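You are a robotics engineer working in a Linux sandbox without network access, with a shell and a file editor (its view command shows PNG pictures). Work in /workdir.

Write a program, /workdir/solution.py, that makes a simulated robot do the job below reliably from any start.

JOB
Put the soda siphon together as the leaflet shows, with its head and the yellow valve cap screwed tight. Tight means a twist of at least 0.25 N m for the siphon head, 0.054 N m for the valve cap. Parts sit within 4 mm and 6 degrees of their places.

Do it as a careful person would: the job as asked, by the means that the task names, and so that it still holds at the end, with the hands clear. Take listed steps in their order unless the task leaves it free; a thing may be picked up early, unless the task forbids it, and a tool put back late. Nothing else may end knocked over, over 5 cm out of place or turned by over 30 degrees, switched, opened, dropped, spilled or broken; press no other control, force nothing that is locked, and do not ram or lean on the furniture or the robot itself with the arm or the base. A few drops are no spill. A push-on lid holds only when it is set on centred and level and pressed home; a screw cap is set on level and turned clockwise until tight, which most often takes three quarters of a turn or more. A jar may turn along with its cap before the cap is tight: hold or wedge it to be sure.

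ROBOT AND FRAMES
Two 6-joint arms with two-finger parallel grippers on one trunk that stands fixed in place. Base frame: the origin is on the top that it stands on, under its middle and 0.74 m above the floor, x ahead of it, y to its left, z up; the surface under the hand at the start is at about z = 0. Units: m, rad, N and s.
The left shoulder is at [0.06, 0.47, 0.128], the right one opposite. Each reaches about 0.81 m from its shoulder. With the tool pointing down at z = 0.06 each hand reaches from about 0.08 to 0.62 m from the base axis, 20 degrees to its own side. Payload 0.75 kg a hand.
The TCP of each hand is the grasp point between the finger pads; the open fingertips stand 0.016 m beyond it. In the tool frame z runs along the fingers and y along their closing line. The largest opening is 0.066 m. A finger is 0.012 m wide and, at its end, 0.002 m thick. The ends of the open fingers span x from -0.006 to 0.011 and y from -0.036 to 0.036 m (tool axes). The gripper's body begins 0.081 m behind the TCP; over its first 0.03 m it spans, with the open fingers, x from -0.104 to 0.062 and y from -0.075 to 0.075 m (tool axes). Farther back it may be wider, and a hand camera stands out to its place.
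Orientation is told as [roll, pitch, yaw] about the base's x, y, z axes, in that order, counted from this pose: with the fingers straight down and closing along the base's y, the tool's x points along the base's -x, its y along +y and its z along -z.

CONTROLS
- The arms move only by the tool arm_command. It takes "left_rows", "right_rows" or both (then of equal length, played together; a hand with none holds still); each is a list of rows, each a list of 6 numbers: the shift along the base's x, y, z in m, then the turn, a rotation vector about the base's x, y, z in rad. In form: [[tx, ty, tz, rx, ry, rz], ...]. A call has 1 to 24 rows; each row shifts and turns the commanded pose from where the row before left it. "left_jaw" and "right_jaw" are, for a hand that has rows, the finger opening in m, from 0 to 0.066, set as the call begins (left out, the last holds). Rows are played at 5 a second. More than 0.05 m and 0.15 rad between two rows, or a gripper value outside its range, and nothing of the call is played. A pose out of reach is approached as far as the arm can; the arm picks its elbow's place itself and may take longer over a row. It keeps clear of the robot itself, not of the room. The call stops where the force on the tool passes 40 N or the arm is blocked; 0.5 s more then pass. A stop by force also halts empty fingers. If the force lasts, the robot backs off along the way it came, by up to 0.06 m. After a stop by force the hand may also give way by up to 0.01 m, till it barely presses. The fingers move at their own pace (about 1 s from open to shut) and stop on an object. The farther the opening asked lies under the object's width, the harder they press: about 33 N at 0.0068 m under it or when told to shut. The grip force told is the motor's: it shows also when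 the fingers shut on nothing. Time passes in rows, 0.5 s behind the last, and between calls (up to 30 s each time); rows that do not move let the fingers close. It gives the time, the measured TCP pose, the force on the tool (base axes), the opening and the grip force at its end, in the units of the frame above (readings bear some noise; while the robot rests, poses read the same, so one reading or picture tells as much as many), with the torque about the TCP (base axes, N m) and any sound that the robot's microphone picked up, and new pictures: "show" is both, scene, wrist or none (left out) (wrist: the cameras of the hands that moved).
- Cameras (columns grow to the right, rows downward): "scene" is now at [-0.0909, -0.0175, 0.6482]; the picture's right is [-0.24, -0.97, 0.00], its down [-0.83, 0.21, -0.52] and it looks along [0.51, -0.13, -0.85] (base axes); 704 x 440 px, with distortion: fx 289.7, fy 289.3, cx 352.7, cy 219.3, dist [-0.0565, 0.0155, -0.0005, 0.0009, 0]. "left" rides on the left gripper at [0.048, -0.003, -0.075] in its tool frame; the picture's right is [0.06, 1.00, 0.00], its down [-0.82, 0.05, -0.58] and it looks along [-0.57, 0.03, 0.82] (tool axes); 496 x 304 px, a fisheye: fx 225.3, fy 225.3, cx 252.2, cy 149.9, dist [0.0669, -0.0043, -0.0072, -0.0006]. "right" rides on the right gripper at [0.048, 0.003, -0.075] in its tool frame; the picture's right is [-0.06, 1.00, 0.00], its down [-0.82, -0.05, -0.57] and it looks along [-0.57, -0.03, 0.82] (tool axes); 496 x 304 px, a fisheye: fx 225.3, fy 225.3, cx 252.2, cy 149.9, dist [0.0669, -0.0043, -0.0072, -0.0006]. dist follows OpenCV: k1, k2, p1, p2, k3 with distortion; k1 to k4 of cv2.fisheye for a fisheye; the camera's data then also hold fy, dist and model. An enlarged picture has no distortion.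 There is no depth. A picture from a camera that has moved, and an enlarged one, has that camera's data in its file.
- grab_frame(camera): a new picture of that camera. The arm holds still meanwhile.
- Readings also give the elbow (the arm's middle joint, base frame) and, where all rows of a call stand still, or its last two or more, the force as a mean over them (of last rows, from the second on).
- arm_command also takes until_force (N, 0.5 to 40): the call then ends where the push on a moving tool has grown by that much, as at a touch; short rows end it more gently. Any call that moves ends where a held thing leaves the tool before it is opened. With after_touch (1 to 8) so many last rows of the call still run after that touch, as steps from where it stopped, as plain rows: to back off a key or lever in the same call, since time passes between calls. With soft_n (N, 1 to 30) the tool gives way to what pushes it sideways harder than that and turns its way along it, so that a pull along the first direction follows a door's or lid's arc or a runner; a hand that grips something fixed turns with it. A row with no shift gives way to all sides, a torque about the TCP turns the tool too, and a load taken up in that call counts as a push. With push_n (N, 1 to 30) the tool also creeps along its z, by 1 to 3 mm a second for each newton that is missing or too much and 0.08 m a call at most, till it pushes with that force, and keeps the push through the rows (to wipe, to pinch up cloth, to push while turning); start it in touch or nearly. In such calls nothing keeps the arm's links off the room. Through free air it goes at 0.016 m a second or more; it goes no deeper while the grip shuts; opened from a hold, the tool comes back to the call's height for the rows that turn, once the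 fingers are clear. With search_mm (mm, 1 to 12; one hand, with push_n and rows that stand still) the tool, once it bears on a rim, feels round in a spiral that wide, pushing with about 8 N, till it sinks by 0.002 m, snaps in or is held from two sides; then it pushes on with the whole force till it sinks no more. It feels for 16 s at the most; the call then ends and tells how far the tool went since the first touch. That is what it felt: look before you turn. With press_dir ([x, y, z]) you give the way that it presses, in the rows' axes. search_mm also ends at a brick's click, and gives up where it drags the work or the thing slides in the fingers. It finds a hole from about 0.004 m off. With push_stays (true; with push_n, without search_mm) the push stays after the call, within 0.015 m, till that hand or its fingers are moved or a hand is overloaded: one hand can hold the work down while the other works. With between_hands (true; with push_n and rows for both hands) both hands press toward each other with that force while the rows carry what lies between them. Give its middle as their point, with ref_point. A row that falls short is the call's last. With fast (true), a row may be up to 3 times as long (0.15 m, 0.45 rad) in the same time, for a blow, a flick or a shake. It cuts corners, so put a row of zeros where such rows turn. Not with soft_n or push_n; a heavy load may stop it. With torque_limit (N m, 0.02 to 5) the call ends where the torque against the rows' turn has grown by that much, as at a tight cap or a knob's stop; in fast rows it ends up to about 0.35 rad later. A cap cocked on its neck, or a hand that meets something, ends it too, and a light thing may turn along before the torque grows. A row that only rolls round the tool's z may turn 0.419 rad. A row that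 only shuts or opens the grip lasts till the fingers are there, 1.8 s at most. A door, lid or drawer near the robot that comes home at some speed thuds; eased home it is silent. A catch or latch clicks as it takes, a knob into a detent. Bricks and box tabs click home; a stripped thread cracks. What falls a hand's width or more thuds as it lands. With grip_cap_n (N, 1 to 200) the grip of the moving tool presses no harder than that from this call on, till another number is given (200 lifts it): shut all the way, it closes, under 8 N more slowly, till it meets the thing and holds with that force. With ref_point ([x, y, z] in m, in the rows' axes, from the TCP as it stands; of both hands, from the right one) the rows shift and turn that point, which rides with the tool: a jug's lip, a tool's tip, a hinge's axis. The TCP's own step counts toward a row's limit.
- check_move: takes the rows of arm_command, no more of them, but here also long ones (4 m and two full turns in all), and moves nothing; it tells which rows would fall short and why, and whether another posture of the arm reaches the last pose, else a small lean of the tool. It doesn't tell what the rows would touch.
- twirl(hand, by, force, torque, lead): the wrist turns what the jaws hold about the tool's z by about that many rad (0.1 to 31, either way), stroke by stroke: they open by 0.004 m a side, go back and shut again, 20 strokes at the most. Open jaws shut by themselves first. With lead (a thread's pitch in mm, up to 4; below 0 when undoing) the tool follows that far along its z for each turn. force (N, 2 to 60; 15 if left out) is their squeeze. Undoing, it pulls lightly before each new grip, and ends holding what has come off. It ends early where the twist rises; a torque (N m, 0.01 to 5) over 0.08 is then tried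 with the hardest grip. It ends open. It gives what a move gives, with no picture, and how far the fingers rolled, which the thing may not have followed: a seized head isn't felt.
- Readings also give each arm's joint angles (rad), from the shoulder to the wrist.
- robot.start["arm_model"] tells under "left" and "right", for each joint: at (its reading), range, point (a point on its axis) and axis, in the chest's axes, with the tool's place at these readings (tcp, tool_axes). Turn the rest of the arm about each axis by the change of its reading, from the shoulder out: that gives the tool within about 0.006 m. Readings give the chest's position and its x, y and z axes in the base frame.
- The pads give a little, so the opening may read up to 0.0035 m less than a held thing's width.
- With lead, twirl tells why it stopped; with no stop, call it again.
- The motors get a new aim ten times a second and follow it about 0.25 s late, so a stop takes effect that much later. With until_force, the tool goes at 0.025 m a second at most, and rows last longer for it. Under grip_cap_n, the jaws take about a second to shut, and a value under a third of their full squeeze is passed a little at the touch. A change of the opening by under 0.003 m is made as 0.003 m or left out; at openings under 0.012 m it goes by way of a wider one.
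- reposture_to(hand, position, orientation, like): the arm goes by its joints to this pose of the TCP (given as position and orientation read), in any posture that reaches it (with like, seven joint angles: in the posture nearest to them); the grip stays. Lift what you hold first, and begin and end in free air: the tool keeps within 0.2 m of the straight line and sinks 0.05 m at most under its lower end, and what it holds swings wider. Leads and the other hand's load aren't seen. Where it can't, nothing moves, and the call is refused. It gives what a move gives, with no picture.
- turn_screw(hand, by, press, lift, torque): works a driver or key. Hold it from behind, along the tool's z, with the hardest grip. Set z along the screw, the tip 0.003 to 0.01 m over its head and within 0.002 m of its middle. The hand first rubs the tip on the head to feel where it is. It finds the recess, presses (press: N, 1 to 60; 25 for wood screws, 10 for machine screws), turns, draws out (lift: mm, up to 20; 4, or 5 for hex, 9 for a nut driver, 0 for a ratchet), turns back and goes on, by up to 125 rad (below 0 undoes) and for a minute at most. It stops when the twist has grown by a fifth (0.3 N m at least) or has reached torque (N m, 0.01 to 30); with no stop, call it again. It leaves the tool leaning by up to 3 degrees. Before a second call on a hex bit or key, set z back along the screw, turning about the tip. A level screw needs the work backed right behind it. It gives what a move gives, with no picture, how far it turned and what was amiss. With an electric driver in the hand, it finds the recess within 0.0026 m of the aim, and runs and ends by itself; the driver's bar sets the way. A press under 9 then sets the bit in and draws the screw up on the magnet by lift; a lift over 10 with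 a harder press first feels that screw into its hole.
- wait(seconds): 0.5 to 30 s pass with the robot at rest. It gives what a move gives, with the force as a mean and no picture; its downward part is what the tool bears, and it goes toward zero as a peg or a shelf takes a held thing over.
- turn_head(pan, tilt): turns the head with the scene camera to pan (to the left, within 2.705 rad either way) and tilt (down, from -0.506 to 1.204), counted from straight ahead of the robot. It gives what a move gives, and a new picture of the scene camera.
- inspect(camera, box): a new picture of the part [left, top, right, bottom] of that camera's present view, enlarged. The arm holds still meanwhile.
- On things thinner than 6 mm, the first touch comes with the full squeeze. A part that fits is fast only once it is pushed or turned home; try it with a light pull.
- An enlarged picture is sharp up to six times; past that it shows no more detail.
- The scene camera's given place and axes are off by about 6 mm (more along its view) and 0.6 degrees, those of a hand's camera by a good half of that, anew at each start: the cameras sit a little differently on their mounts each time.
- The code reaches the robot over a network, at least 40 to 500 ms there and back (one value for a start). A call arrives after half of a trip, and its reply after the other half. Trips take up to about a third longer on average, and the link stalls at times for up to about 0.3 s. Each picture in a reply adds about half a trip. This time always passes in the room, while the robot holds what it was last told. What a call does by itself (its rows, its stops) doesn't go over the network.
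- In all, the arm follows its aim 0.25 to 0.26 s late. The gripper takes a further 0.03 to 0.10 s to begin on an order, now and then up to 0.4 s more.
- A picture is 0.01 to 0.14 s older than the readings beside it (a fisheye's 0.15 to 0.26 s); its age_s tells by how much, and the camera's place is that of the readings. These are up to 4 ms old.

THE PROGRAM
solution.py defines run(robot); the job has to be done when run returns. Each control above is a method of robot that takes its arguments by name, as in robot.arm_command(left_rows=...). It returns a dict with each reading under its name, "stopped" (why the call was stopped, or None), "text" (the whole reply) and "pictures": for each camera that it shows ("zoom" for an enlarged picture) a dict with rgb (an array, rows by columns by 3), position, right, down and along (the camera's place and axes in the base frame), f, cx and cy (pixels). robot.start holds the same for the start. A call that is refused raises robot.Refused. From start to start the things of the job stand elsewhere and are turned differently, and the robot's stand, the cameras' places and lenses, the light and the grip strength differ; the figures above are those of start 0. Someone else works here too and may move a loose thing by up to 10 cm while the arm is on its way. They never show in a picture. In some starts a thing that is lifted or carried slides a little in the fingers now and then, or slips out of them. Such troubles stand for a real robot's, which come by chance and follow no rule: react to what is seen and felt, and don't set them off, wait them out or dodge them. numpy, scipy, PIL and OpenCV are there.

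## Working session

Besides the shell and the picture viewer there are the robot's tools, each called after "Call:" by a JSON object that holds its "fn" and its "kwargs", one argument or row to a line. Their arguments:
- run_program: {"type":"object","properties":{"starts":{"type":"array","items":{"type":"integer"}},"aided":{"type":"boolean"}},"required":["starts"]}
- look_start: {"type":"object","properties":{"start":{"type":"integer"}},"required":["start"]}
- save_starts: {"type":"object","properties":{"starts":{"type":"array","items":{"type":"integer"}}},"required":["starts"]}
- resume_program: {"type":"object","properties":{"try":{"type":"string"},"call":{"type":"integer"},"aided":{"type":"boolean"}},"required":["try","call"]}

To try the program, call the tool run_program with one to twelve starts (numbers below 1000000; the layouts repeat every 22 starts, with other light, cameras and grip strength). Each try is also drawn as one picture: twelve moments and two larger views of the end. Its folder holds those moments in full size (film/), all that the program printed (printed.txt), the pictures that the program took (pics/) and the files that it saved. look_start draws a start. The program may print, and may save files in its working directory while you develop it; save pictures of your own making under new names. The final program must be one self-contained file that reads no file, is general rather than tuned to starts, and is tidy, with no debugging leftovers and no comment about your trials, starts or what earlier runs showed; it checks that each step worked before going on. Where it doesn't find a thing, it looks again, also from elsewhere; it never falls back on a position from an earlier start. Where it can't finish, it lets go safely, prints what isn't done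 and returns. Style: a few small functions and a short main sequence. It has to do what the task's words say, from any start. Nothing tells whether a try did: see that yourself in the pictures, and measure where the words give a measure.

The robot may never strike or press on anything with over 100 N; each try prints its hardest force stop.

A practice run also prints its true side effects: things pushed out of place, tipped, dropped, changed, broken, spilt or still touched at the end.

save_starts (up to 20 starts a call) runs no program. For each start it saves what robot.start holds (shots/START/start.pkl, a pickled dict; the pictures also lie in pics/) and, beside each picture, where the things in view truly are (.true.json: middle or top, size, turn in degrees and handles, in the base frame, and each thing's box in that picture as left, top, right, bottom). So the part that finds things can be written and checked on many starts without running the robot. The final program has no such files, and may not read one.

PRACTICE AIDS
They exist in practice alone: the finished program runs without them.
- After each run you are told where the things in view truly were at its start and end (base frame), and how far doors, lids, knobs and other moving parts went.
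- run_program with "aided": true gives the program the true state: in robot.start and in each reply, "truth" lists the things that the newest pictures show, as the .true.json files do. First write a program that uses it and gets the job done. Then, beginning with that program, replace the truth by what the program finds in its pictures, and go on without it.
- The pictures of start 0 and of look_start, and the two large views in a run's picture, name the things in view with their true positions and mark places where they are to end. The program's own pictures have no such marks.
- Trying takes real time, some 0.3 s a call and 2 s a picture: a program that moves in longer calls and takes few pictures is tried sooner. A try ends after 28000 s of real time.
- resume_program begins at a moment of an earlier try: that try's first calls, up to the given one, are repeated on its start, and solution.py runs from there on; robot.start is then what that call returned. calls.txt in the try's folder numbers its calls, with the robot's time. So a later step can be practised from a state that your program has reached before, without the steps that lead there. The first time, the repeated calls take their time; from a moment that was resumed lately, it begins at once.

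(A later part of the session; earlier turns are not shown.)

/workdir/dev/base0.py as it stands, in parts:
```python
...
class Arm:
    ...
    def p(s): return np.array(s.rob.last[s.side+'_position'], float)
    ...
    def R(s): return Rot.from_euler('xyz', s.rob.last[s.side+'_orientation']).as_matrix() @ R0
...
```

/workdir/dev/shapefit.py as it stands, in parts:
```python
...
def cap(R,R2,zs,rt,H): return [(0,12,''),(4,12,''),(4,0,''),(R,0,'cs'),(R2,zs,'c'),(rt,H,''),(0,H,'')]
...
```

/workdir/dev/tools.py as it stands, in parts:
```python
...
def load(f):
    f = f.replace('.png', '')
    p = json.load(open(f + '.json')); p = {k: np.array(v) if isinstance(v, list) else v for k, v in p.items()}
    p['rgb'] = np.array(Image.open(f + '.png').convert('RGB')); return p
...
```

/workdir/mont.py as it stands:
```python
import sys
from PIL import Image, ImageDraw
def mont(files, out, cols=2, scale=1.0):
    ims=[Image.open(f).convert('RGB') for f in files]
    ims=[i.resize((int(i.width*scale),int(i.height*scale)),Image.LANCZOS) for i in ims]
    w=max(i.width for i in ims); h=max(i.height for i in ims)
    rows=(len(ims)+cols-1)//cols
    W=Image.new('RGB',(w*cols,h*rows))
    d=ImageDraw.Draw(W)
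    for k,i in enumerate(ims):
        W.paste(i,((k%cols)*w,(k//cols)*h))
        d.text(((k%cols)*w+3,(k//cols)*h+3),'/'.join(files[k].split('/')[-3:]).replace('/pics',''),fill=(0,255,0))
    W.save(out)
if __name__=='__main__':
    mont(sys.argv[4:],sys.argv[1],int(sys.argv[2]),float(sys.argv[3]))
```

```bash
cd /workdir && cat dev/an2.py dev/e2.py dev/e3.py && cat runs/005_start3/printed.txt | cut -c1-400 | head -60; python3 -c "
import pickle
s=pickle.load(open('shots/3/start.pkl','rb'))
print(s.keys()); print(s['text'][:1500]); print({k:(v if k!='rgb' else v.shape) for k,v in s['pictures']['scene'].items()})
"; cat shots/3/pics/000_scene.true.json | head -60
```

```text
for f in ('base0','kin','vis','tools','shapes0'): exec(open(f'dev/{f}.py').read())
TR=dict(bottle=[0.163,-0.055,0],sleeve=[0.212,0.254,0.061],ring=[0.202,0.185,0.042],tube=[0.192,0.116,0.21],head=[0.164,-0.209,0],cap=[0.19,-0.327,0])
A,B,C='runs/003_start3/pics/','runs/004_start3/pics/','runs/005_start3/pics/'
PICS=dict(bottle=[A+'011_zoom',A+'012_zoom',B+'053_zoom',C+'005_zoom',C+'008_zoom'],sleeve=[A+'009_zoom',C+'013_zoom',C+'022_zoom',C+'031_zoom',C+'033_zoom'],ring=[A+'009_zoom',C+'015_zoom',C+'031_zoom'],
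 tube=[A+'010_zoom',A+'008_zoom'],head=[A+'013_zoom',C+'037_zoom',C+'041_zoom',C+'044_zoom'],cap=[A+'013_zoom',C+'050_zoom'])
def place(name,f,shape):
    pic=load(f); eye=Body(None,camera_pose(pic),1e-5,1e-5); v=View(pic,eye); scene=pic['position'][2]>0.6
    p=np.array(TR[name])
    if name=='sleeve' and ('031' in f or '033' in f): p=np.array([0.21,0.254,0.135])
    b=Body(shape,Pose(p=p),0.005 if scene else 0.02,0.01 if scene else 0.08); best=(-1,)
    h=search(v,b,0.025,0.015,0.01 if scene else 0.09)
    return v,b,h
if __name__=='__main__':
    import sys
    ims=[]
    for name in sys.argv[1:]:
        for f in PICS[name]:
            t=time.time(); v,b,h=place(name,f,Lathe(OUT[name])); print(name,f,round(h,2),b.pose.minus(b.prior)*[1e3,1e3,1e3,57.3,57.3,57.3],round(time.time()-t,2))
            ims.append(overlay(v,[b]))
    sheet(ims,'v/a.png')
def run(robot):
    rob = Rec(robot); T = truth(robot.start)
    L, Rr = Arm(rob, 'left'), Arm(rob, 'right')
    L.cR = Rr.cR = R0
    P = {k: np.array(v['centre']) for k, v in T.items()}
    b = P['siphon bottle']*[1, 1, 0]; h = P['siphon head']*[1, 1, 0]; c = P['valve cap']*[1, 1, 0]
    rad = np.radians
    # left: side views of the bottle and of the block's parts
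    az = azim('left', b); d = np.array([np.cos(az), np.sin(az), 0])
    L.go([0.28, 0.2, 0.36], tool_R(az, rad(35)))
    L.go(b-0.13*d+[0, 0, 0.25], tool_R(az, rad(35)))
    zoom(rob, 'left', b+[0, 0, 0.13], 0.13)
    L.go(b-0.03*d+[0, 0, 0.25], tool_R(az, rad(45)))
    zoom(rob, 'left', b+[0, 0, 0.2], 0.045)
    s = P['neck sleeve']; az = azim('left', s); d = np.array([np.cos(az), np.sin(az), 0])
    L.go(s+[0, 0, 0.28], tool_R(az, rad(45)))
    L.go(s+[0, 0, 0.05], tool_R(az, rad(45)))
    zoom(rob, 'left', s+[0, 0, 0.015], 0.04)
    zoom(rob, 'left', P['sealing ring'], 0.04)
    # grasp the sleeve
    L.go(s+[0, 0, 0.02], hold=2)
    for i in range(3):
        L.go(L.cp + (s+[0, 0, 0.028]-L.p)*0.8)
    zoom(rob, 'left', L.p, 0.05); zoom(rob, 'scene', L.p, 0.06)
    L.go(L.cp, jaw=0.0, hold=6)
    zoom(rob, 'left', L.p, 0.05)
    r = L.go(L.cp+[0, 0, 0.08], step=0.008)
    r = zoom(rob, 'left', L.p-[0, 0, 0.02], 0.05); zoom(rob, 'scene', L.p, 0.06)
    print(r.get('truth'))
    # right: views of head and cap
    az = azim('right', h); d = np.array([np.cos(az), np.sin(az), 0])
    Rr.go(h+[-0.02, 0, 0.29], tool_R(0.0, 0))
    Rr.go(h+[0, 0, 0.10], tool_R(0.0, 0))
    zoom(rob, 'right', h+[0, 0, 0.04], 0.065)
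    Rr.go(h-0.05*d+[0, 0, 0.10], tool_R(az, rad(20)))
    zoom(rob, 'right', h+[0, 0, 0.04], 0.065)
    Rr.go(h-0.04*d+[0, 0, 0.05], tool_R(az, rad(45)))
    zoom(rob, 'right', h+[0, 0, 0.04], 0.065)
    Rr.go(h-0.04*d+[0, 0, 0.12], tool_R(az, rad(20)))
    Rr.go(c+[0, 0, 0.12], tool_R(0.5, 0))
    Rr.go(c+[0, 0, 0.04], tool_R(0.5, 0))
    zoom(rob, 'right', c+[0, 0, 0.01], 0.03)
    dump()
def run(robot):
    rob = Rec(robot); T = truth(robot.start)
    L, Rr = Arm(rob, 'left'), Arm(rob, 'right')
    L.cR = Rr.cR = R0
    def wig(A):
        q0 = ik(A.side, A.cp, A.cR, joints(rob.last, A.side)); E = []
        for d in (0.05, -0.05, 0.05, 0):
            qc = q0 + d*np.array([1, 1, -1, 1, -1, 1]); r = A.go(*fk(A.side, qc), step=0.015, quiet=True, hold=1)
            E.append((qc - joints(r, A.side))*[1, 1, -1, 1, -1, 1])
        E = np.array(E)*1e3
        print(A.side, q0.round(2), 'half', ((E[2]-E[1])/2).round(1), 'mid', ((E[2]+E[1])/2*[1, 1, -1, 1, -1, 1]).round(1), 'rep', (E[2]-E[0]).round(1))
    for A, p in ((L, [0.27, 0.45, 0.27]), (Rr, [0.22, -0.45, 0.34])):
        A.go([A.cp[0]-0.03, A.cp[1], 0.32], quiet=True); A.go([p[0], p[1], 0.33], quiet=True); A.go(p, tool_R(0, -0.1), quiet=True)
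        wig(A)
        for w in (0.066, 0.04, 0.015):
            A.go(A.cp, jaw=w, hold=4, quiet=True)
            rob.inspect(camera=A.side, box=[130, 60, 375, 304])
        A.go(A.cp, jaw=0.066, hold=4, quiet=True)
    rob.turn_head(pan=0.0, tilt=1.15)
    b = np.array(T['siphon bottle']['centre'])
    for p, t in (([0.2, 0.25, 0.33], 0.8), (b+[0, 0, 0.21], 0.8), (b+[0, 0, 0.33], 1.1)):
        L.go(p, tool_R(azim('left', p), t), quiet=True); wig(L)
    L.go([0.2, 0.25, 0.36], tool_R(-1, 0.8), quiet=True)
    Rr.go([0.15, -0.1, 0.31], R0, quiet=True); wig(Rr)
    dump()
left t 3.2 cmd [0.28 0.2  0.36] err mm [ 2.9 -3.6  2.4] deg [ 0.83  1.08 -0.04] F [5.3, -5.8, 5.2] T [-0.12, -0.17, 0.08] w 0.066 q [0.675, -0.272, 0.0, 1.522, 0.384, 1.436, -0.66] None ["left joints allow a turn about the tool's z of: [2.269, -3.665]"]
left t 5.5 cmd [0.138  0.0726 0.25  ] err mm [-2.1  3.5  8.4] deg [ 0.14  0.46 -0.12] F [0.6, -1.4, 3.9] T [0.23, 0.04, -0.01] w 0.066 q [1.377, -0.237, 0.0, 1.845, 0.01, 0.927, -0.003] None ["left joints allow a turn about the tool's z of: [2.967, -2.967]"]
left t 7.7 cmd [ 0.1572 -0.0256  0.25  ] err mm [-2.5  7.7 -1.3] deg [ 1.44  0.49 -0.2 ] F [-2.3, 8.4, -2.6] T [0.25, 0.04, -0.01] w 0.066 q [1.377, 0.007, 0.0, 1.677, 0.009, 0.7, -0.007] None ["left joints allow a turn about the tool's z of: [2.967, -2.967]"]
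left t 10.9 cmd [0.212 0.254 0.314] err mm [-2.  -1.7  7.4] deg [ 0.16  0.11 -0.77] F [0.3, -5.5, 4.5] T [-0.15, -0.13, 0.03] w 0.066 q [0.965, -0.77, 0.0, 2.077, 0.005, 1.054, -0.007] None ["left joints allow a turn about the tool's z of: [2.967, -2.967]"]
left t 13.3 cmd [0.212 0.254 0.084] err mm [-2.2  4.5 10.2] deg [-0.29  0.05 -0.46] F [-0.1, -0.3, 5.3] T [0.18, 0.13, -0.03] w 0.066 q [0.937, -0.634, 0.0, 2.808, 0.131, 0.182, -0.147] None ["left joints allow a turn about the tool's z of: [2.967, -3.316]"]
left t 15.2 cmd [0.212 0.254 0.054] err mm [-1.5  2.1 18.1] deg [-0.24 -0.02 -0.03] F [2.1, -0.3, 4.6] T [0.14, 0.13, -0.01] w 0.066 q [0.953, -0.527, 0.0, 2.848, 0.208, 0.035, -0.211] None ["left hand out of reach, approached as far as the arm can: row 1 (row 1: the arm can't take that pose from this posture; short by 0.009 m and 0.0 rad)", "left joints allow a turn about the tool's z of: [2.618,
left t 16.0 cmd [0.2132 0.2523 0.0459] err mm [-2.6  4.  24.2] deg [ 0.02  0.01 -0.02] F [1.3, 0.2, 5.5] T [0.18, 0.2, -0.01] w 0.066 q [0.953, -0.52, 0.0, 2.85, 0.206, 0.026, -0.211] None ["left hand out of reach, approached as far as the arm can: row 1 (row 1: the arm can't take that pose from this posture; short by 0.005 m and 0.0 rad)", "left joints allow a turn about the tool's z of: [2.618, 
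left t 16.9 cmd [0.2143 0.2505 0.0394] err mm [-2.3  3.8 24.4] deg [-0.07 -0.05  0.15] F [2.0, 0.4, 5.1] T [0.18, 0.16, -0.03] w 0.066 q [0.962, -0.476, 0.0, 2.855, 0.195, -0.024, -0.192] None ["left joints allow a turn about the tool's z of: [2.618, -2.443]"]
left t 17.8 cmd [0.2143 0.2502 0.038 ] err mm [-2.9  4.2 25. ] deg [0.02 0.01 0.03] F [1.0, -0.7, 4.5] T [0.17, 0.17, -0.01] w 0.066 q [0.962, -0.475, 0.0, 2.859, 0.182, -0.026, -0.178] None ["left joints allow a turn about the tool's z of: [2.618, -2.443]"]
left t 21.2 cmd [0.2143 0.2502 0.038 ] err mm [-3.6  4.1 24.8] deg [-0.1  -0.22 -0.3 ] F [1.0, 0.5, 7.4] T [0.16, 0.12, 0.03] w 0.033 q [0.963, -0.475, 0.0, 2.861, 0.105, -0.035, -0.105] None ["left joints allow a turn about the tool's z of: [2.618, -2.443]"]
left t 24.5 cmd [0.2143 0.2502 0.118 ] err mm [-6.2  7.1 13.6] deg [ 1.28  1.   -0.22] F [1.4, -1.0, -6.1] T [-0.2, -0.08, 0.0] w 0.033 q [0.963, -0.728, 0.0, 2.691, -0.003, 0.422, 0.005] None ["left joints allow a turn about the tool's z of: [2.967, -2.967]"]
[{'name': 'siphon bottle', 'centre': [0.163, -0.055, 0.111], 'size': [0.093, 0.093, 0.222], 'yaw': -79.0, 'tilt': 0, 'foot_top_z': [0.0, 0.222]}, {'name': 'neck sleeve', 'centre': [0.21, 0.256, 0.103], 'size': [0.035, 0.035, 0.055], 'yaw': -98.0, 'tilt': 6, 'foot_top_z': [0.073, 0.133]}, {'name': 'sealing ring', 'centre': [0.201, 0.19, 0.035], 'size': [0.035, 0.035, 0.014], 'yaw': -98.0, 'tilt': 0
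right t 27.3 cmd [ 0.144 -0.209  0.29 ] err mm [-2.   2.6  1.7] deg [-1.09  0.23  0.  ] F [2.1, 6.6, 4.9] T [-0.18, 0.12, 0.02] w 0.066 q [1.271, -0.243, 0.0, 1.62, -0.002, 1.785, 1.269] None ["right joints allow a turn about the tool's z of: [1.745, -4.189]"]
right t 29.4 cmd [ 0.164 -0.209  0.1  ] err mm [-3.2 -1.2 10.2] deg [ 0.29 -0.29  0.  ] F [-0.4, 1.1, 3.4] T [-0.09, 0.09, -0.02] w 0.066 q [1.203, -0.182, 0.0, 2.178, -0.002, 1.138, 1.203] None ["right joints allow a turn about the tool's z of: [1.745, -4.189]"]
right t 32.8 cmd [ 0.1455 -0.2554  0.1   ] err mm [-1.4 -1.4  2.3] deg [-0.71  0.4   0.06] F [1.3, 5.4, 2.4] T [-0.16, 0.02, 0.02] w 0.066 q [1.194, -0.567, 0.0, 2.557, 0.002, 0.817, 0.0] None ["right joints allow a turn about the tool's z of: [2.967, -2.967]"]
right t 34.8 cmd [ 0.1492 -0.2462  0.05  ] err mm [-4.   0.6  8.1] deg [0.2  0.1  0.81] F [0.4, -0.8, 5.2] T [-0.17, 0.06, 0.08] w 0.066 q [1.208, -0.571, 0.0, 2.934, 0.04, -0.009, -0.038] None ["right joints allow a turn about the tool's z of: [2.094, -2.094]"]
right t 36.8 cmd [ 0.1492 -0.2462  0.12  ] err mm [-1.4 -3.4  1.5] deg [0.1  0.25 0.01] F [-2.7, -4.0, -2.9] T [0.09, -0.05, 0.01] w 0.066 q [1.185, -0.574, 0.0, 2.496, 0.009, 0.871, -0.012] None ["right joints allow a turn about the tool's z of: [2.967, -2.967]"]
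right t 38.8 cmd [ 0.19  -0.327  0.12 ] err mm [-5.2 -3.7  4.1] deg [ 0.13 -0.12  0.52] F [-2.9, -3.7, -3.0] T [0.07, -0.12, 0.05] w 0.066 q [0.838, -0.524, 0.0, 2.412, 0.002, 1.25, 0.326] None ["right joints allow a turn about the tool's z of: [2.618, -3.316]"]
right t 40.1 cmd [ 0.19  -0.327  0.04 ] err mm [-0.6  0.1  7.6] deg [ 0.5  -0.31  0.17] F [1.0, -0.4, 3.3] T [-0.1, 0.07, 0.0] w 0.066 q [0.833, -0.351, 0.0, 2.576, 0.002, 0.906, 0.326] None ["right joints allow a turn about the tool's z of: [2.618, -3.316]"]
dict_keys(['stopped', 'text', 'time', 'left_position', 'left_orientation', 'left_force', 'left_wrist_torque', 'left_grip_width', 'left_gripper_force', 'left_joint angles', 'left_elbow', 'right_position', 'right_orientation', 'right_force', 'right_wrist_torque', 'right_grip_width', 'right_gripper_force', 'right_joint angles', 'right_elbow', 'chest position', 'chest axes', 'head pan, tilt', 'pictures', 'arm_model'])
time: 0.0
left_position: [0.2852, 0.0556, 0.2962]
left_orientation: [0.012, 0.007, 0.0]
left_force: [0.1, 0.7, -0.3]
left_wrist_torque: [-0.04, -0.01, -0.02]
left_grip_width: 0.066
left_gripper_force: 0.1
left_joint angles: [1.073, 0.583, 0.0, 0.464, 0.0, 2.108, 1.072]
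left_elbow: [0.163, 0.281, 0.346]
right_position: [0.3035, -0.183, 0.2977]
right_orientation: [-0.009, 0.005, 0.0]
right_force: [0.7, 0.3, -1.0]
right_wrist_torque: [0.0, 0.03, -0.01]
right_grip_width: 0.066
right_gripper_force: 0.1
right_joint angles: [0.867, 0.098, 0.0, 1.215, 0.0, 1.84, 0.866]
right_elbow: [0.117, -0.4019, 0.4209]
chest position: [-0.0001, -0.0001, 0.128]
chest axes: [[1.0, 0.0, 0.0], [0.0, 1.0, 0.0], [0.0, 0.0, 1.0]]
head pan, tilt: [-0.236, 1.091]
{'position': array([-0.0954, -0.0155,  0.6435]), 'right': array([-0.2336, -0.9723,  0.    ]), 'down': array([-0.8628,  0.2073, -0.4612]), 'along': array([ 0.4484, -0.1077, -0.8873]), 'f': 316.8, 'cx': 352.7, 'cy': 219.3, 'fy': 316.4, 'dist': array([-0.0565,  0.0155, -0.0005,  0.0009,  0.    ]), 'model': 'radial', 'age_s': 0.115, 'rgb': (440, 704, 3)}
{"time_s": 0.0, "things": [{"name": "siphon bottle", "centre": [0.163, -0.055, 0.111], "size": [0.093, 0.093, 0.222], "yaw": -79.0, "tilt": 0, "foot_top_z": [0.0, 0.222], "box": [320, 183, 371, 267]}, {"name": "neck sleeve", "centre": [0.212, 0.254, 0.034], "size": [0.035, 0.035, 0.055], "yaw": -98.0, "tilt": 0, "foot_top_z": [0.006, 0.061], "box": [182, 239, 203, 258]}, {"name": "sealing ring", "centre": [0.202, 0.185, 0.035], "size": [0.035, 0.035, 0.014], "yaw": -98.0, "tilt": 0, "foot_top_z": [0.028, 0.042], "box": [220, 239, 238, 257]}, {"name": "riser tube", "centre": [0.192, 0.116, 0.108], "size": [0.018, 0.018, 0.204], "yaw": -98.0, "tilt": 0, "foot_top_z": [0.006, 0.21], "box": [229, 199, 266, 248]}, {"name": "siphon head", "centre": [0.164, -0.209, 0.036], "size": [0.05, 0.115, 0.071], "yaw": -104.0, "tilt": 0, "foot_top_z": [0.0, 0.071], "box": [403, 200, 428, 251]}, {"name": "valve cap", "centre": [0.19, -0.327, 0.009], "size": [0.02, 0.02, 0.018],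 "yaw": -119.0, "tilt": 0, "foot_top_z": [0.0, 0.018], "box": [455, 203, 466, 214]}, {"name": "leaflet", "centre": [0.378, -0.386, 0.133], "size": [0.42, 0.193, 0.265], "yaw": -99.0, "tilt": 0, "foot_top_z": [0.0, 0.265], "box": [368, 27, 584, 179]}, {"name": "drying block", "centre": [0.202, 0.185, 0.017], "size": [0.21, 0.08, 0.034], "yaw": -98.0, "tilt": 0, "foot_top_z": [0.0, 0.034], "box": [177, 228, 283, 277]}]}
```

View /workdir/runs/005_start3/film.png

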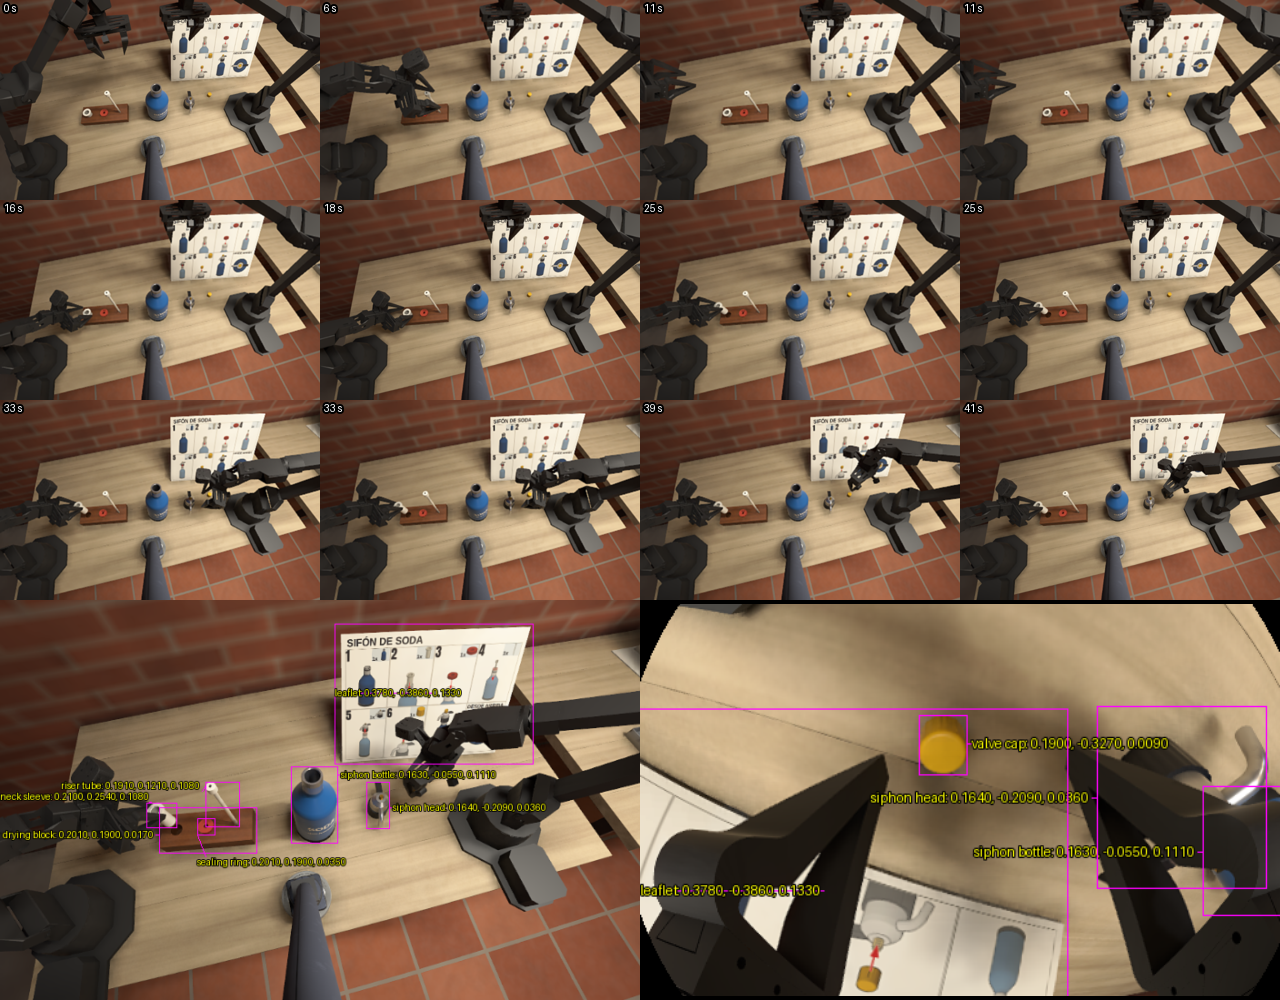

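```bash
cd /workdir && ls runs/003_start3/pics/*.png && ls v && cat dev/e1.py
```

```text
runs/003_start3/pics/000_left.png
runs/003_start3/pics/000_right.png
runs/003_start3/pics/000_scene.png
runs/003_start3/pics/002_scene.png
runs/003_start3/pics/003_zoom.png
runs/003_start3/pics/004_zoom.png
runs/003_start3/pics/005_zoom.png
runs/003_start3/pics/006_zoom.png
runs/003_start3/pics/007_zoom.png
runs/003_start3/pics/008_zoom.png
runs/003_start3/pics/009_zoom.png
runs/003_start3/pics/010_zoom.png
runs/003_start3/pics/011_zoom.png
runs/003_start3/pics/012_zoom.png
runs/003_start3/pics/013_zoom.png
a.png
b.png
m0.png
m1.png
m2.png
m3.png
def run(robot):
    rob = Rec(robot); T = truth(robot.start)
    L, Rr = Arm(rob, 'left'), Arm(rob, 'right')
    b = np.array(T['siphon bottle']['centre']); b[2] = 0.222
    az = azim('left', b)
    R = tool_R(az, np.radians(45))
    L.go(L.cp + [0, 0.05, 0.0])
    L.go([L.cp[0], L.cp[1], 0.33], R)
    L.go(b + [0, 0, 0.07], R)
    rob.grab_frame(camera='left'); rob.grab_frame(camera='scene')
    for ax in range(3):
        for sg in (1, -1):
            for i in range(6):
                d = np.zeros(3); d[ax] = 0.002*sg
                L.go(L.cp + d)
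    L.go(L.cp, hold=5)
    rob.grab_frame(camera='left')
    L.go(b + [0, 0, 0.03], R)
    rob.grab_frame(camera='left')
    rob.inspect(camera='left', box=[150, 0, 350, 125])
    L.go(b + [0, 0.0, 0.10], R)
    L.go(b + [0.05, 0.2, 0.10], R)
    s = np.array(T['neck sleeve']['centre']); s[2] = 0.06
    R = tool_R(azim('left', s), np.radians(45))
    L.go(s + [0, 0, 0.25], R)
    L.go(s + [0, 0, 0.04], R)
    rob.grab_frame(camera='left'); rob.grab_frame(camera='scene')
    h = np.array(T['siphon head']['centre']); h[2] = 0.12
    Rr.go(h + [-0.02, 0, 0.17], tool_R(0.3, 0))
    Rr.go(h, tool_R(0.3, 0))
    rob.grab_frame(camera='right'); rob.grab_frame(camera='scene')
    dump()
```

```bash
cd /workdir && python3 mont.py v/a.png 2 1 runs/003_start3/pics/00[3-8]_zoom.png
```

```text
(no output)
```

View /workdir/v/a.png

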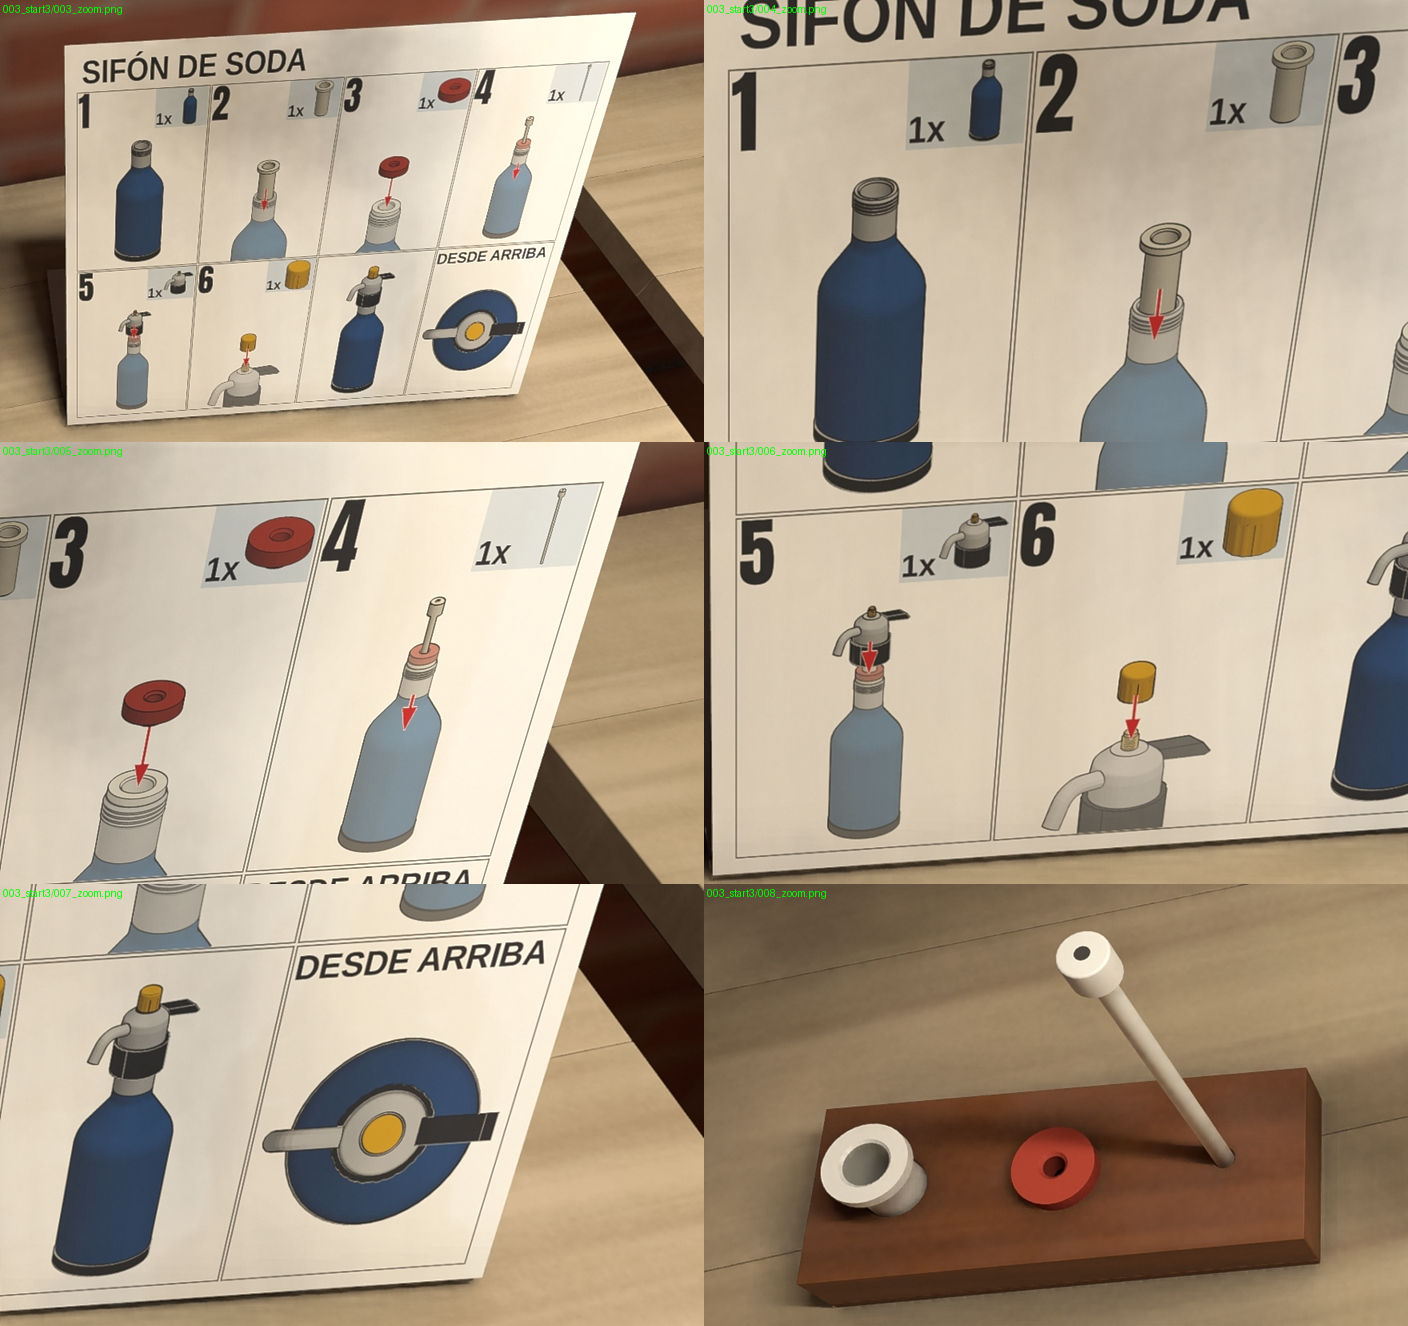

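```bash
cd /workdir && sed -n 1,14p dev/shapefit.py | cut -c1-420; mkdir -p src && cat > src/a_geom.py <<'EOF'
"""Puts a soda siphon together: neck sleeve, sealing ring, riser tube, siphon head, valve cap.

The left hand stacks the three loose parts into the bottle and then holds its neck, while the right hand screws on
the head and the cap. Every pose comes from fitting the outline of a part to the edges in enlarged pictures.
"""
from collections import namedtuple
from copy import copy
from itertools import product

import cv2
import numpy as np
from scipy.spatial import ConvexHull
from scipy.spatial.transform import Rotation

X, Y, Z = np.eye(3)
DOWN = np.diag([-1., 1., -1.])
MM = 1e-3


class Setback(Exception):
    """A step did not work out."""


# ---------------------------------------------------------------- geometry

def norm(v):
    return np.linalg.norm(v, axis=-1)


def unit(v):
    return v/np.maximum(norm(v), 1e-12)[..., None]


def rotation(vector):
    return cv2.Rodrigues(np.array(vector, float))[0]


def arc(a, b):
    """The shortest turn, as a rotation vector, from direction a to direction b."""
    return unit(np.cross(a, b))*np.arctan2(norm(np.cross(a, b)), a @ b)


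class Pose:
    """A rigid placement: rotation matrix R and position p."""

    def __init__(self, R=np.eye(3), p=np.zeros(3)):
        self.R, self.p, self.z = np.array(R, float), np.array(p, float), np.array(R, float)[:, 2]

    def __call__(self, points):
        return np.asarray(points) @ self.R.T + self.p

    def __matmul__(self, other):
        return Pose(self.R @ other.R, self(other.p))

    def __sub__(self, other):
        return np.r_[self.p - other.p, Rotation.from_matrix(self.R @ other.R.T).as_rotvec()]

    def inv(self):
        return Pose(self.R.T, -self.p @ self.R)

    def moved(self, shift=0., turn=(0, 0, 0)):
        return Pose(rotation(turn) @ self.R, self.p + shift)


def tool_axes(azimuth, tilt):
    """The tool pointing down, raised by tilt toward that azimuth."""
    return rotation(azimuth*Z) @ rotation(-tilt*Y) @ DOWN


class Shape:
    """A turned outline of (radius, height, marks) and straight edges, in mm.

    Mark c: a circle shows at that corner. Mark s: the stretch that follows shows in silhouette."""

    def __init__(self, outline=(), lines=()):
        self.corners = np.array([corner[:2] for corner in outline]).reshape(-1, 2)*MM
        self.marks = [corner[2:] and corner[2] for corner in outline]
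        self.lines = np.reshape(lines, (-1, 2, 3))*MM
        self.section = np.zeros((2500, 250), np.uint8)
        if outline:
            cv2.fillPoly(self.section, [np.int32((self.corners + [0, 0.25])*5e3*16)], 1, shift=4)
            self.section = cv2.erode(self.section, np.ones((3, 3)))

    def contains(self, points):
        r, z = np.hypot(points[..., 0], points[..., 1]), points[..., 2] + 0.25
        return self.section[np.clip(np.int32(z*5e3 + .5), 0, 2499), np.clip(np.int32(r*5e3 + .5), 0, 249)] > 0

    def contour(self, eye, gap):
        """Points, about gap apart, and tangents of the edges that show from eye."""
        bearing, far = np.arctan2(eye[1], eye[0]), np.hypot(eye[0], eye[1])
        lines, points, tangents = list(self.lines), [], []
        for (r, z), (r2, z2), marks in zip(self.corners, self.corners[1:], self.marks):
            if 'c' in marks:
                a = np.linspace(0, 2*np.pi, int(np.clip(2*np.pi*r/gap, 12, 120)), endpoint=False) + bearing
                points.append(np.c_[r*np.cos(a), r*np.sin(a), z + 0*a])
                tangents.append(np.c_[-np.sin(a), np.cos(a), 0*a])
            if 's' in marks and abs(cosine := (r - (r2 - r)*(z - eye[2])/(z2 - z))/far) < 0.98:
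                for a in bearing + np.arccos(cosine)*np.array([-1, 1]):
                    lines.append(np.array([[r*np.cos(a), r*np.sin(a), z], [r2*np.cos(a), r2*np.sin(a), z2]]))
        for start, end in lines:
            n = int(np.clip(norm(np.cross(unit(eye - start), end - start))/gap, 1, 120))
            points.append(start + np.outer((np.arange(n) + .5)/n, end - start))
            tangents.append(np.tile(unit(end - start), (n, 1)))
        return np.vstack(points), np.vstack(tangents)


class Hull:
    """The convex solid around points given in mm; it only hides things."""

    def __init__(self, points):
        self.faces = ConvexHull(np.array(points)*MM).equations

    def contains(self, points):
        return (points @ self.faces[:, :3].T + self.faces[:, 3]).max(-1) < 0


class Body:
    """A shape at a pose. What lies under the height `sunk` of its own frame is out of sight."""

    def __init__(self, shape, pose, sunk=-1.):
        self.shape, self.pose, self.sunk = shape, pose, sunk


EOF
cat > src/b_vision.py <<'EOF'
# ---------------------------------------------------------------- fitting outlines to pictures

Match = namedtuple('Match', 'view body points pixels normals weights')
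RAY = np.r_[0.6:12:0.7, 12:60:1.5, 60:250:5]*MM


class View:
    """An enlarged picture, taken by the camera `eye`."""

    def __init__(self, picture, eye):
        self.eye, self.rgb, self.f = eye, picture['rgb'], picture['f']
        self.middle = np.array([picture['cx'], picture['cy']])
        smooth = cv2.GaussianBlur(np.float32(self.rgb), (0, 0), 1.0)
        self.slopes = cv2.Sobel(smooth, -1, 1, 0)/8, cv2.Sobel(smooth, -1, 0, 1)/8
        self.noise = max(0.12, 0.8*np.median(norm(self.slopes[0])))
        self.maps = [self.edge_map(angle) for angle in np.arange(12)*np.pi/12]

    def distinct(self, gx, gy, nx, ny):
        """The slope across a line with the normal (nx, ny), and how clearly (0 to 1) it makes an edge."""
        across = norm(gx*nx + gy*ny)
        excess = np.maximum(across - 2*norm(gy*nx - gx*ny) - self.noise, 0)
        return across, excess/(excess + 3*self.noise)

    def edge_map(self, angle):
        """How much each pixel of the half-size picture stands out as an edge with its normal at that angle."""
        half = [cv2.resize(slope, None, fx=.5, fy=.5, interpolation=cv2.INTER_AREA) for slope in self.slopes]
        clear = self.distinct(*half, np.float32(np.cos(angle)), np.float32(np.sin(angle)))[1]
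        clear = cv2.GaussianBlur(cv2.dilate(clear, np.ones((3, 3))), (0, 0), 1.0)
        return clear - 0.6*cv2.blur(clear, (15, 15))

    def project(self, points):
        local = self.eye.pose.inv()(points)
        return local[..., :2]/np.maximum(local[..., 2:], MM)*self.f + self.middle

    def outline(self, body, blockers, margin=4, gap=5):
        """The visible contour points of a body: in its own frame, in pixels, and their normals in the picture."""
        eye = self.eye.pose.p
        points, tangents = body.shape.contour(body.pose.inv()(eye), gap*norm(body.pose.p - eye)/self.f)
        pixels = self.project(body.pose(points))
        along = unit(self.project(body.pose(points + 1e-5*tangents)) - pixels)
        inside = np.all((pixels > margin) & (pixels < np.array(self.rgb.shape[1::-1]) - 1 - margin), axis=1)
        shown = np.flatnonzero(inside & (points[:, 2] >= body.sunk))
        for blocker in (body, *blockers):
            start, end = blocker.pose.inv()(body.pose(points[shown])), blocker.pose.inv()(eye)
            steps = np.minimum(RAY, norm(end - start)[:, None] - 0.02)
            shown = shown[~blocker.shape.contains(start[:, None] + unit(end - start)[:, None]*steps[..., None]).any(1)]
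        return points[shown], pixels[shown], (along[:, ::-1]*[1, -1])[shown]

    def match(self, body, blockers, reach):
        """Pairs each visible contour point with the likeliest edge within reach (pixels) along its normal."""
        points, pixels, normals = self.outline(body, blockers)
        if not len(points):
            return Match(self, body, points, pixels, normals, np.zeros(0))
        offsets, rows = np.arange(-reach - .5, reach + .6, .5), np.arange(len(points))
        sideways = np.arange(-3, 3.1, 1.5)[:, None]*(normals[:, ::-1]*[-1, 1])[:, None, None]
        at = np.float32(pixels[:, None, None] + offsets[:, None, None]*normals[:, None, None] + sideways)
        slopes = [cv2.remap(slope, at.reshape(len(at), -1, 2), None, cv2.INTER_LINEAR).reshape(len(at), -1, 5, 3).mean(2)
                  for slope in self.slopes]
        across, clear = self.distinct(*slopes, normals[:, :1, None], normals[:, 1:, None])
        a, b, c = across[:, :-2], across[:, 1:-1], across[:, 2:]
        clear = clear[:, 1:-1]*((b >= a) & (b > c))
        best = np.argmax(clear*np.exp(-(offsets[1:-1]/reach)**2), axis=1)
        fine = np.clip((a - c)[rows, best]/np.minimum(2*(a - 2*b + c)[rows, best], -1e-6), -1, 1)
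        found = pixels + (offsets[1:-1][best] + fine/2)[:, None]*normals
        return Match(self, body, points, found, normals, clear[rows, best])


def misfit(match):
    return ((match.pixels - match.view.project(match.body.pose(match.points)))*match.normals).sum(1)


def spread(shift, turn):
    return np.diag(np.r_[np.ones(3)*shift, np.ones(3)*turn]**2)


def adjust(matches, priors, slack=np.inf, rounds=3):
    """Moves the bodies and cameras in priors, {body: (expected pose, covariance)}, till the matches agree."""
    slots = {body: slice(6*i, 6*i + 6) for i, body in enumerate(priors)}
    for _ in range(rounds):
        normal, pull = np.zeros((6*len(slots), 6*len(slots))), np.zeros(6*len(slots))
        for body, (pose, covariance) in priors.items():
            weight = np.linalg.inv(covariance)
            normal[slots[body], slots[body]], pull[slots[body]] = weight, weight @ (pose - body.pose)
        for match in matches:
            eye, world, error = match.view.eye, match.body.pose(match.points), misfit(match)
            local, jacobian = eye.pose.inv()(world), np.zeros((len(world), len(pull)))
            slant = -(match.normals*local[:, :2]).sum(1)/local[:, 2]
            rate = np.c_[match.normals, slant]*match.view.f/local[:, 2:] @ eye.pose.R.T
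            for body, sign in ((match.body, 1), (eye, -1)):
                if body in slots:
                    jacobian[:, slots[body]] = sign*np.c_[rate, np.cross(world - body.pose.p, rate)]
            weights = match.weights/(1 + (error/slack)**2)**2/2
            normal, pull = normal + jacobian.T*weights @ jacobian, pull + jacobian.T*weights @ error
        step = np.linalg.solve(normal, pull)
        for body, slot in slots.items():
            body.pose = body.pose.moved(step[slot][:3], step[slot][3:])


def fit(view, body, blockers, covariance):
    """Draws the body onto the nearest edges; gives the share of its contour that lies on one, and that match."""
    priors = {body: (body.pose, covariance)}
    for reach in (8, 6, 4, 3, 2, 2):
        match = view.match(body, blockers, reach)
        adjust([match], priors, 0.35*reach, 2)
    hits = (np.abs(misfit(match)) < 1.2) & (match.weights > 0.2)
    return hits.sum()/max(len(hits), 20), match._replace(weights=match.weights*hits)


def slide(view, body, blockers, radius):
    """Shifts the body across the view, by up to radius, to where its contour meets the most edges; gives a score."""
    scale = view.eye.pose.inv()(body.pose.p)[2]/view.f
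    k = int(np.clip(radius/scale/2, 1, 150)) + 1
    points, pixels, normals = view.outline(body, blockers, margin=2 - 2*k, gap=10)
    score = np.zeros((2*k + 1, 2*k + 1), np.float32)
    directions = np.int32(np.round(np.arctan2(normals[:, 1], normals[:, 0])*12/np.pi)) % 12
    for (u, v), direction in zip(np.int32(pixels//2) - k, directions):
        patch = view.maps[direction][max(v, 0):max(v + 2*k + 1, 0), max(u, 0):max(u + 2*k + 1, 0)]
        score[max(-v, 0):, max(-u, 0):][:patch.shape[0], :patch.shape[1]] += patch
    if len(points):
        v, u = np.unravel_index(score.argmax(), score.shape)
        depth = view.eye.pose.inv()(body.pose(points.mean(0)))[2]
        body.pose = body.pose.moved(view.eye.pose.R[:, :2] @ [u - k, v - k]*2*depth/view.f)
    return score.max()/max(len(points), 20)


def search(view, body, blockers, doubt, lean):
    """Looks for the body up to doubt (m) and lean (rad) from where it is expected; gives what fit gives."""
    seen = view.outline(body, blockers)[0]
    if len(seen) < 12:
        return 0., None
    middle, trials = body.pose(seen.mean(0)), []
    for sample in (0.5 + np.outer(np.arange(6 + int(1200*doubt + 60*lean)), [0.8192, 0.6710, 0.5497])) % 1*2 - 1:
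        trial = copy(body)
        place = middle + doubt*sample[0]*unit(middle - view.eye.pose.p)
        trial.pose = Pose(rotation(body.pose.R[:, :2] @ sample[1:]*lean), place) @ body.pose.moved(-middle)
        trials.append((slide(view, trial, blockers, doubt), trial))
    trials.sort(key=lambda entry: -entry[0])
    return max((fit(view, trial, blockers, spread(doubt, lean)) for _, trial in trials[:4]), key=lambda found: found[0])


class Camera:
    """One of the robot's cameras, at its best known pose."""

    def __init__(self, robot, name, picture):
        self.robot, self.name, self.lens = robot, name, picture
        axes = np.transpose([picture['right'], picture['down'], picture['along']])
        self.pose = Pose(Rotation.from_matrix(axes).as_matrix(), picture['position'])

    def pixels(self, points):
        local, lens = self.pose.inv()(points), self.lens
        angle = np.arctan2(norm(local[:, :2]), local[:, 2])
        radius = angle if lens['model'] == 'fisheye' else np.tan(np.minimum(angle, 1.2))
        radius = radius*(1 + lens['dist'][0]*radius**2 + lens['dist'][1]*radius**4)
        return unit(local[:, :2])*radius[:, None]*lens['f'] + [lens['cx'], lens['cy']]

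    def zoom(self, points, radius):
        """An enlarged view of the balls of that radius around those of the points that are in sight, or None."""
        size, pixels = np.array(self.lens['rgb'].shape[1::-1]), self.pixels(points)
        reach = radius*self.lens['f']/norm(points - self.pose.p)[:, None]
        shown = np.all((pixels > -reach/3) & (pixels < size + reach/3), axis=1)
        if not shown.any():
            return None
        box = np.clip([(pixels - reach)[shown].min(0), (pixels + reach)[shown].max(0)], 0, size)
        return View(self.robot.inspect(camera=self.name, box=np.int32(box).ravel().tolist())['pictures']['zoom'], self)


EOF
```

```text
exec(open('dev/an2.py').read().split("if __name__")[0])
def shapefit(func, par, sig, vbs, reaches=(12,10,8,6,6,4,4,3,3,2,2,2), blockers={}):
    names=list(par); x=np.array([par[k] for k in names],float); x0=x.copy(); sg=np.array([sig.get(k,3.) for k in names]); m=len(x)
    RZ=lambda x: np.array([o[:2] for o in func(**dict(zip(names,x)))],float)/1e3
    D=np.array([RZ(x+np.eye(m)[j])-RZ(x) for j in range(m)])
    for reach in reaches:
        shape=Lathe(func(**dict(zip(names,x)))); N=m+6*len(vbs)
        H=np.zeros((N,N)); g=np.zeros(N); H[:m,:m]=np.diag(sg**-2.); g[:m]=(x0-x)/sg**2; hs=[]
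        for k,(v,b) in enumerate(vbs):
            b.shape=shape; sl=slice(m+6*k,m+6*k+6); H[sl,sl]+=np.diag(b.spread**-2); g[sl]+=b.prior.minus(b.pose)/b.spread**2
            P,px,n=v.outline(b,blockers.get(k,())); idx=shape.index[v.ok]; off,clear=v.edges(px,n,reach)
            W=b.pose(P); C=v.eye.pose.inv()(W)
            a=np.c_[n,-(n*C[:,:2]).sum(1)/C[:,2]]*v.f/C[:,2:]@v.eye.pose.R.T
            J=np.zeros((len(P),N)); J[:,sl]=np.c_[a,np.cross(W-b.pose.p,a)]
```

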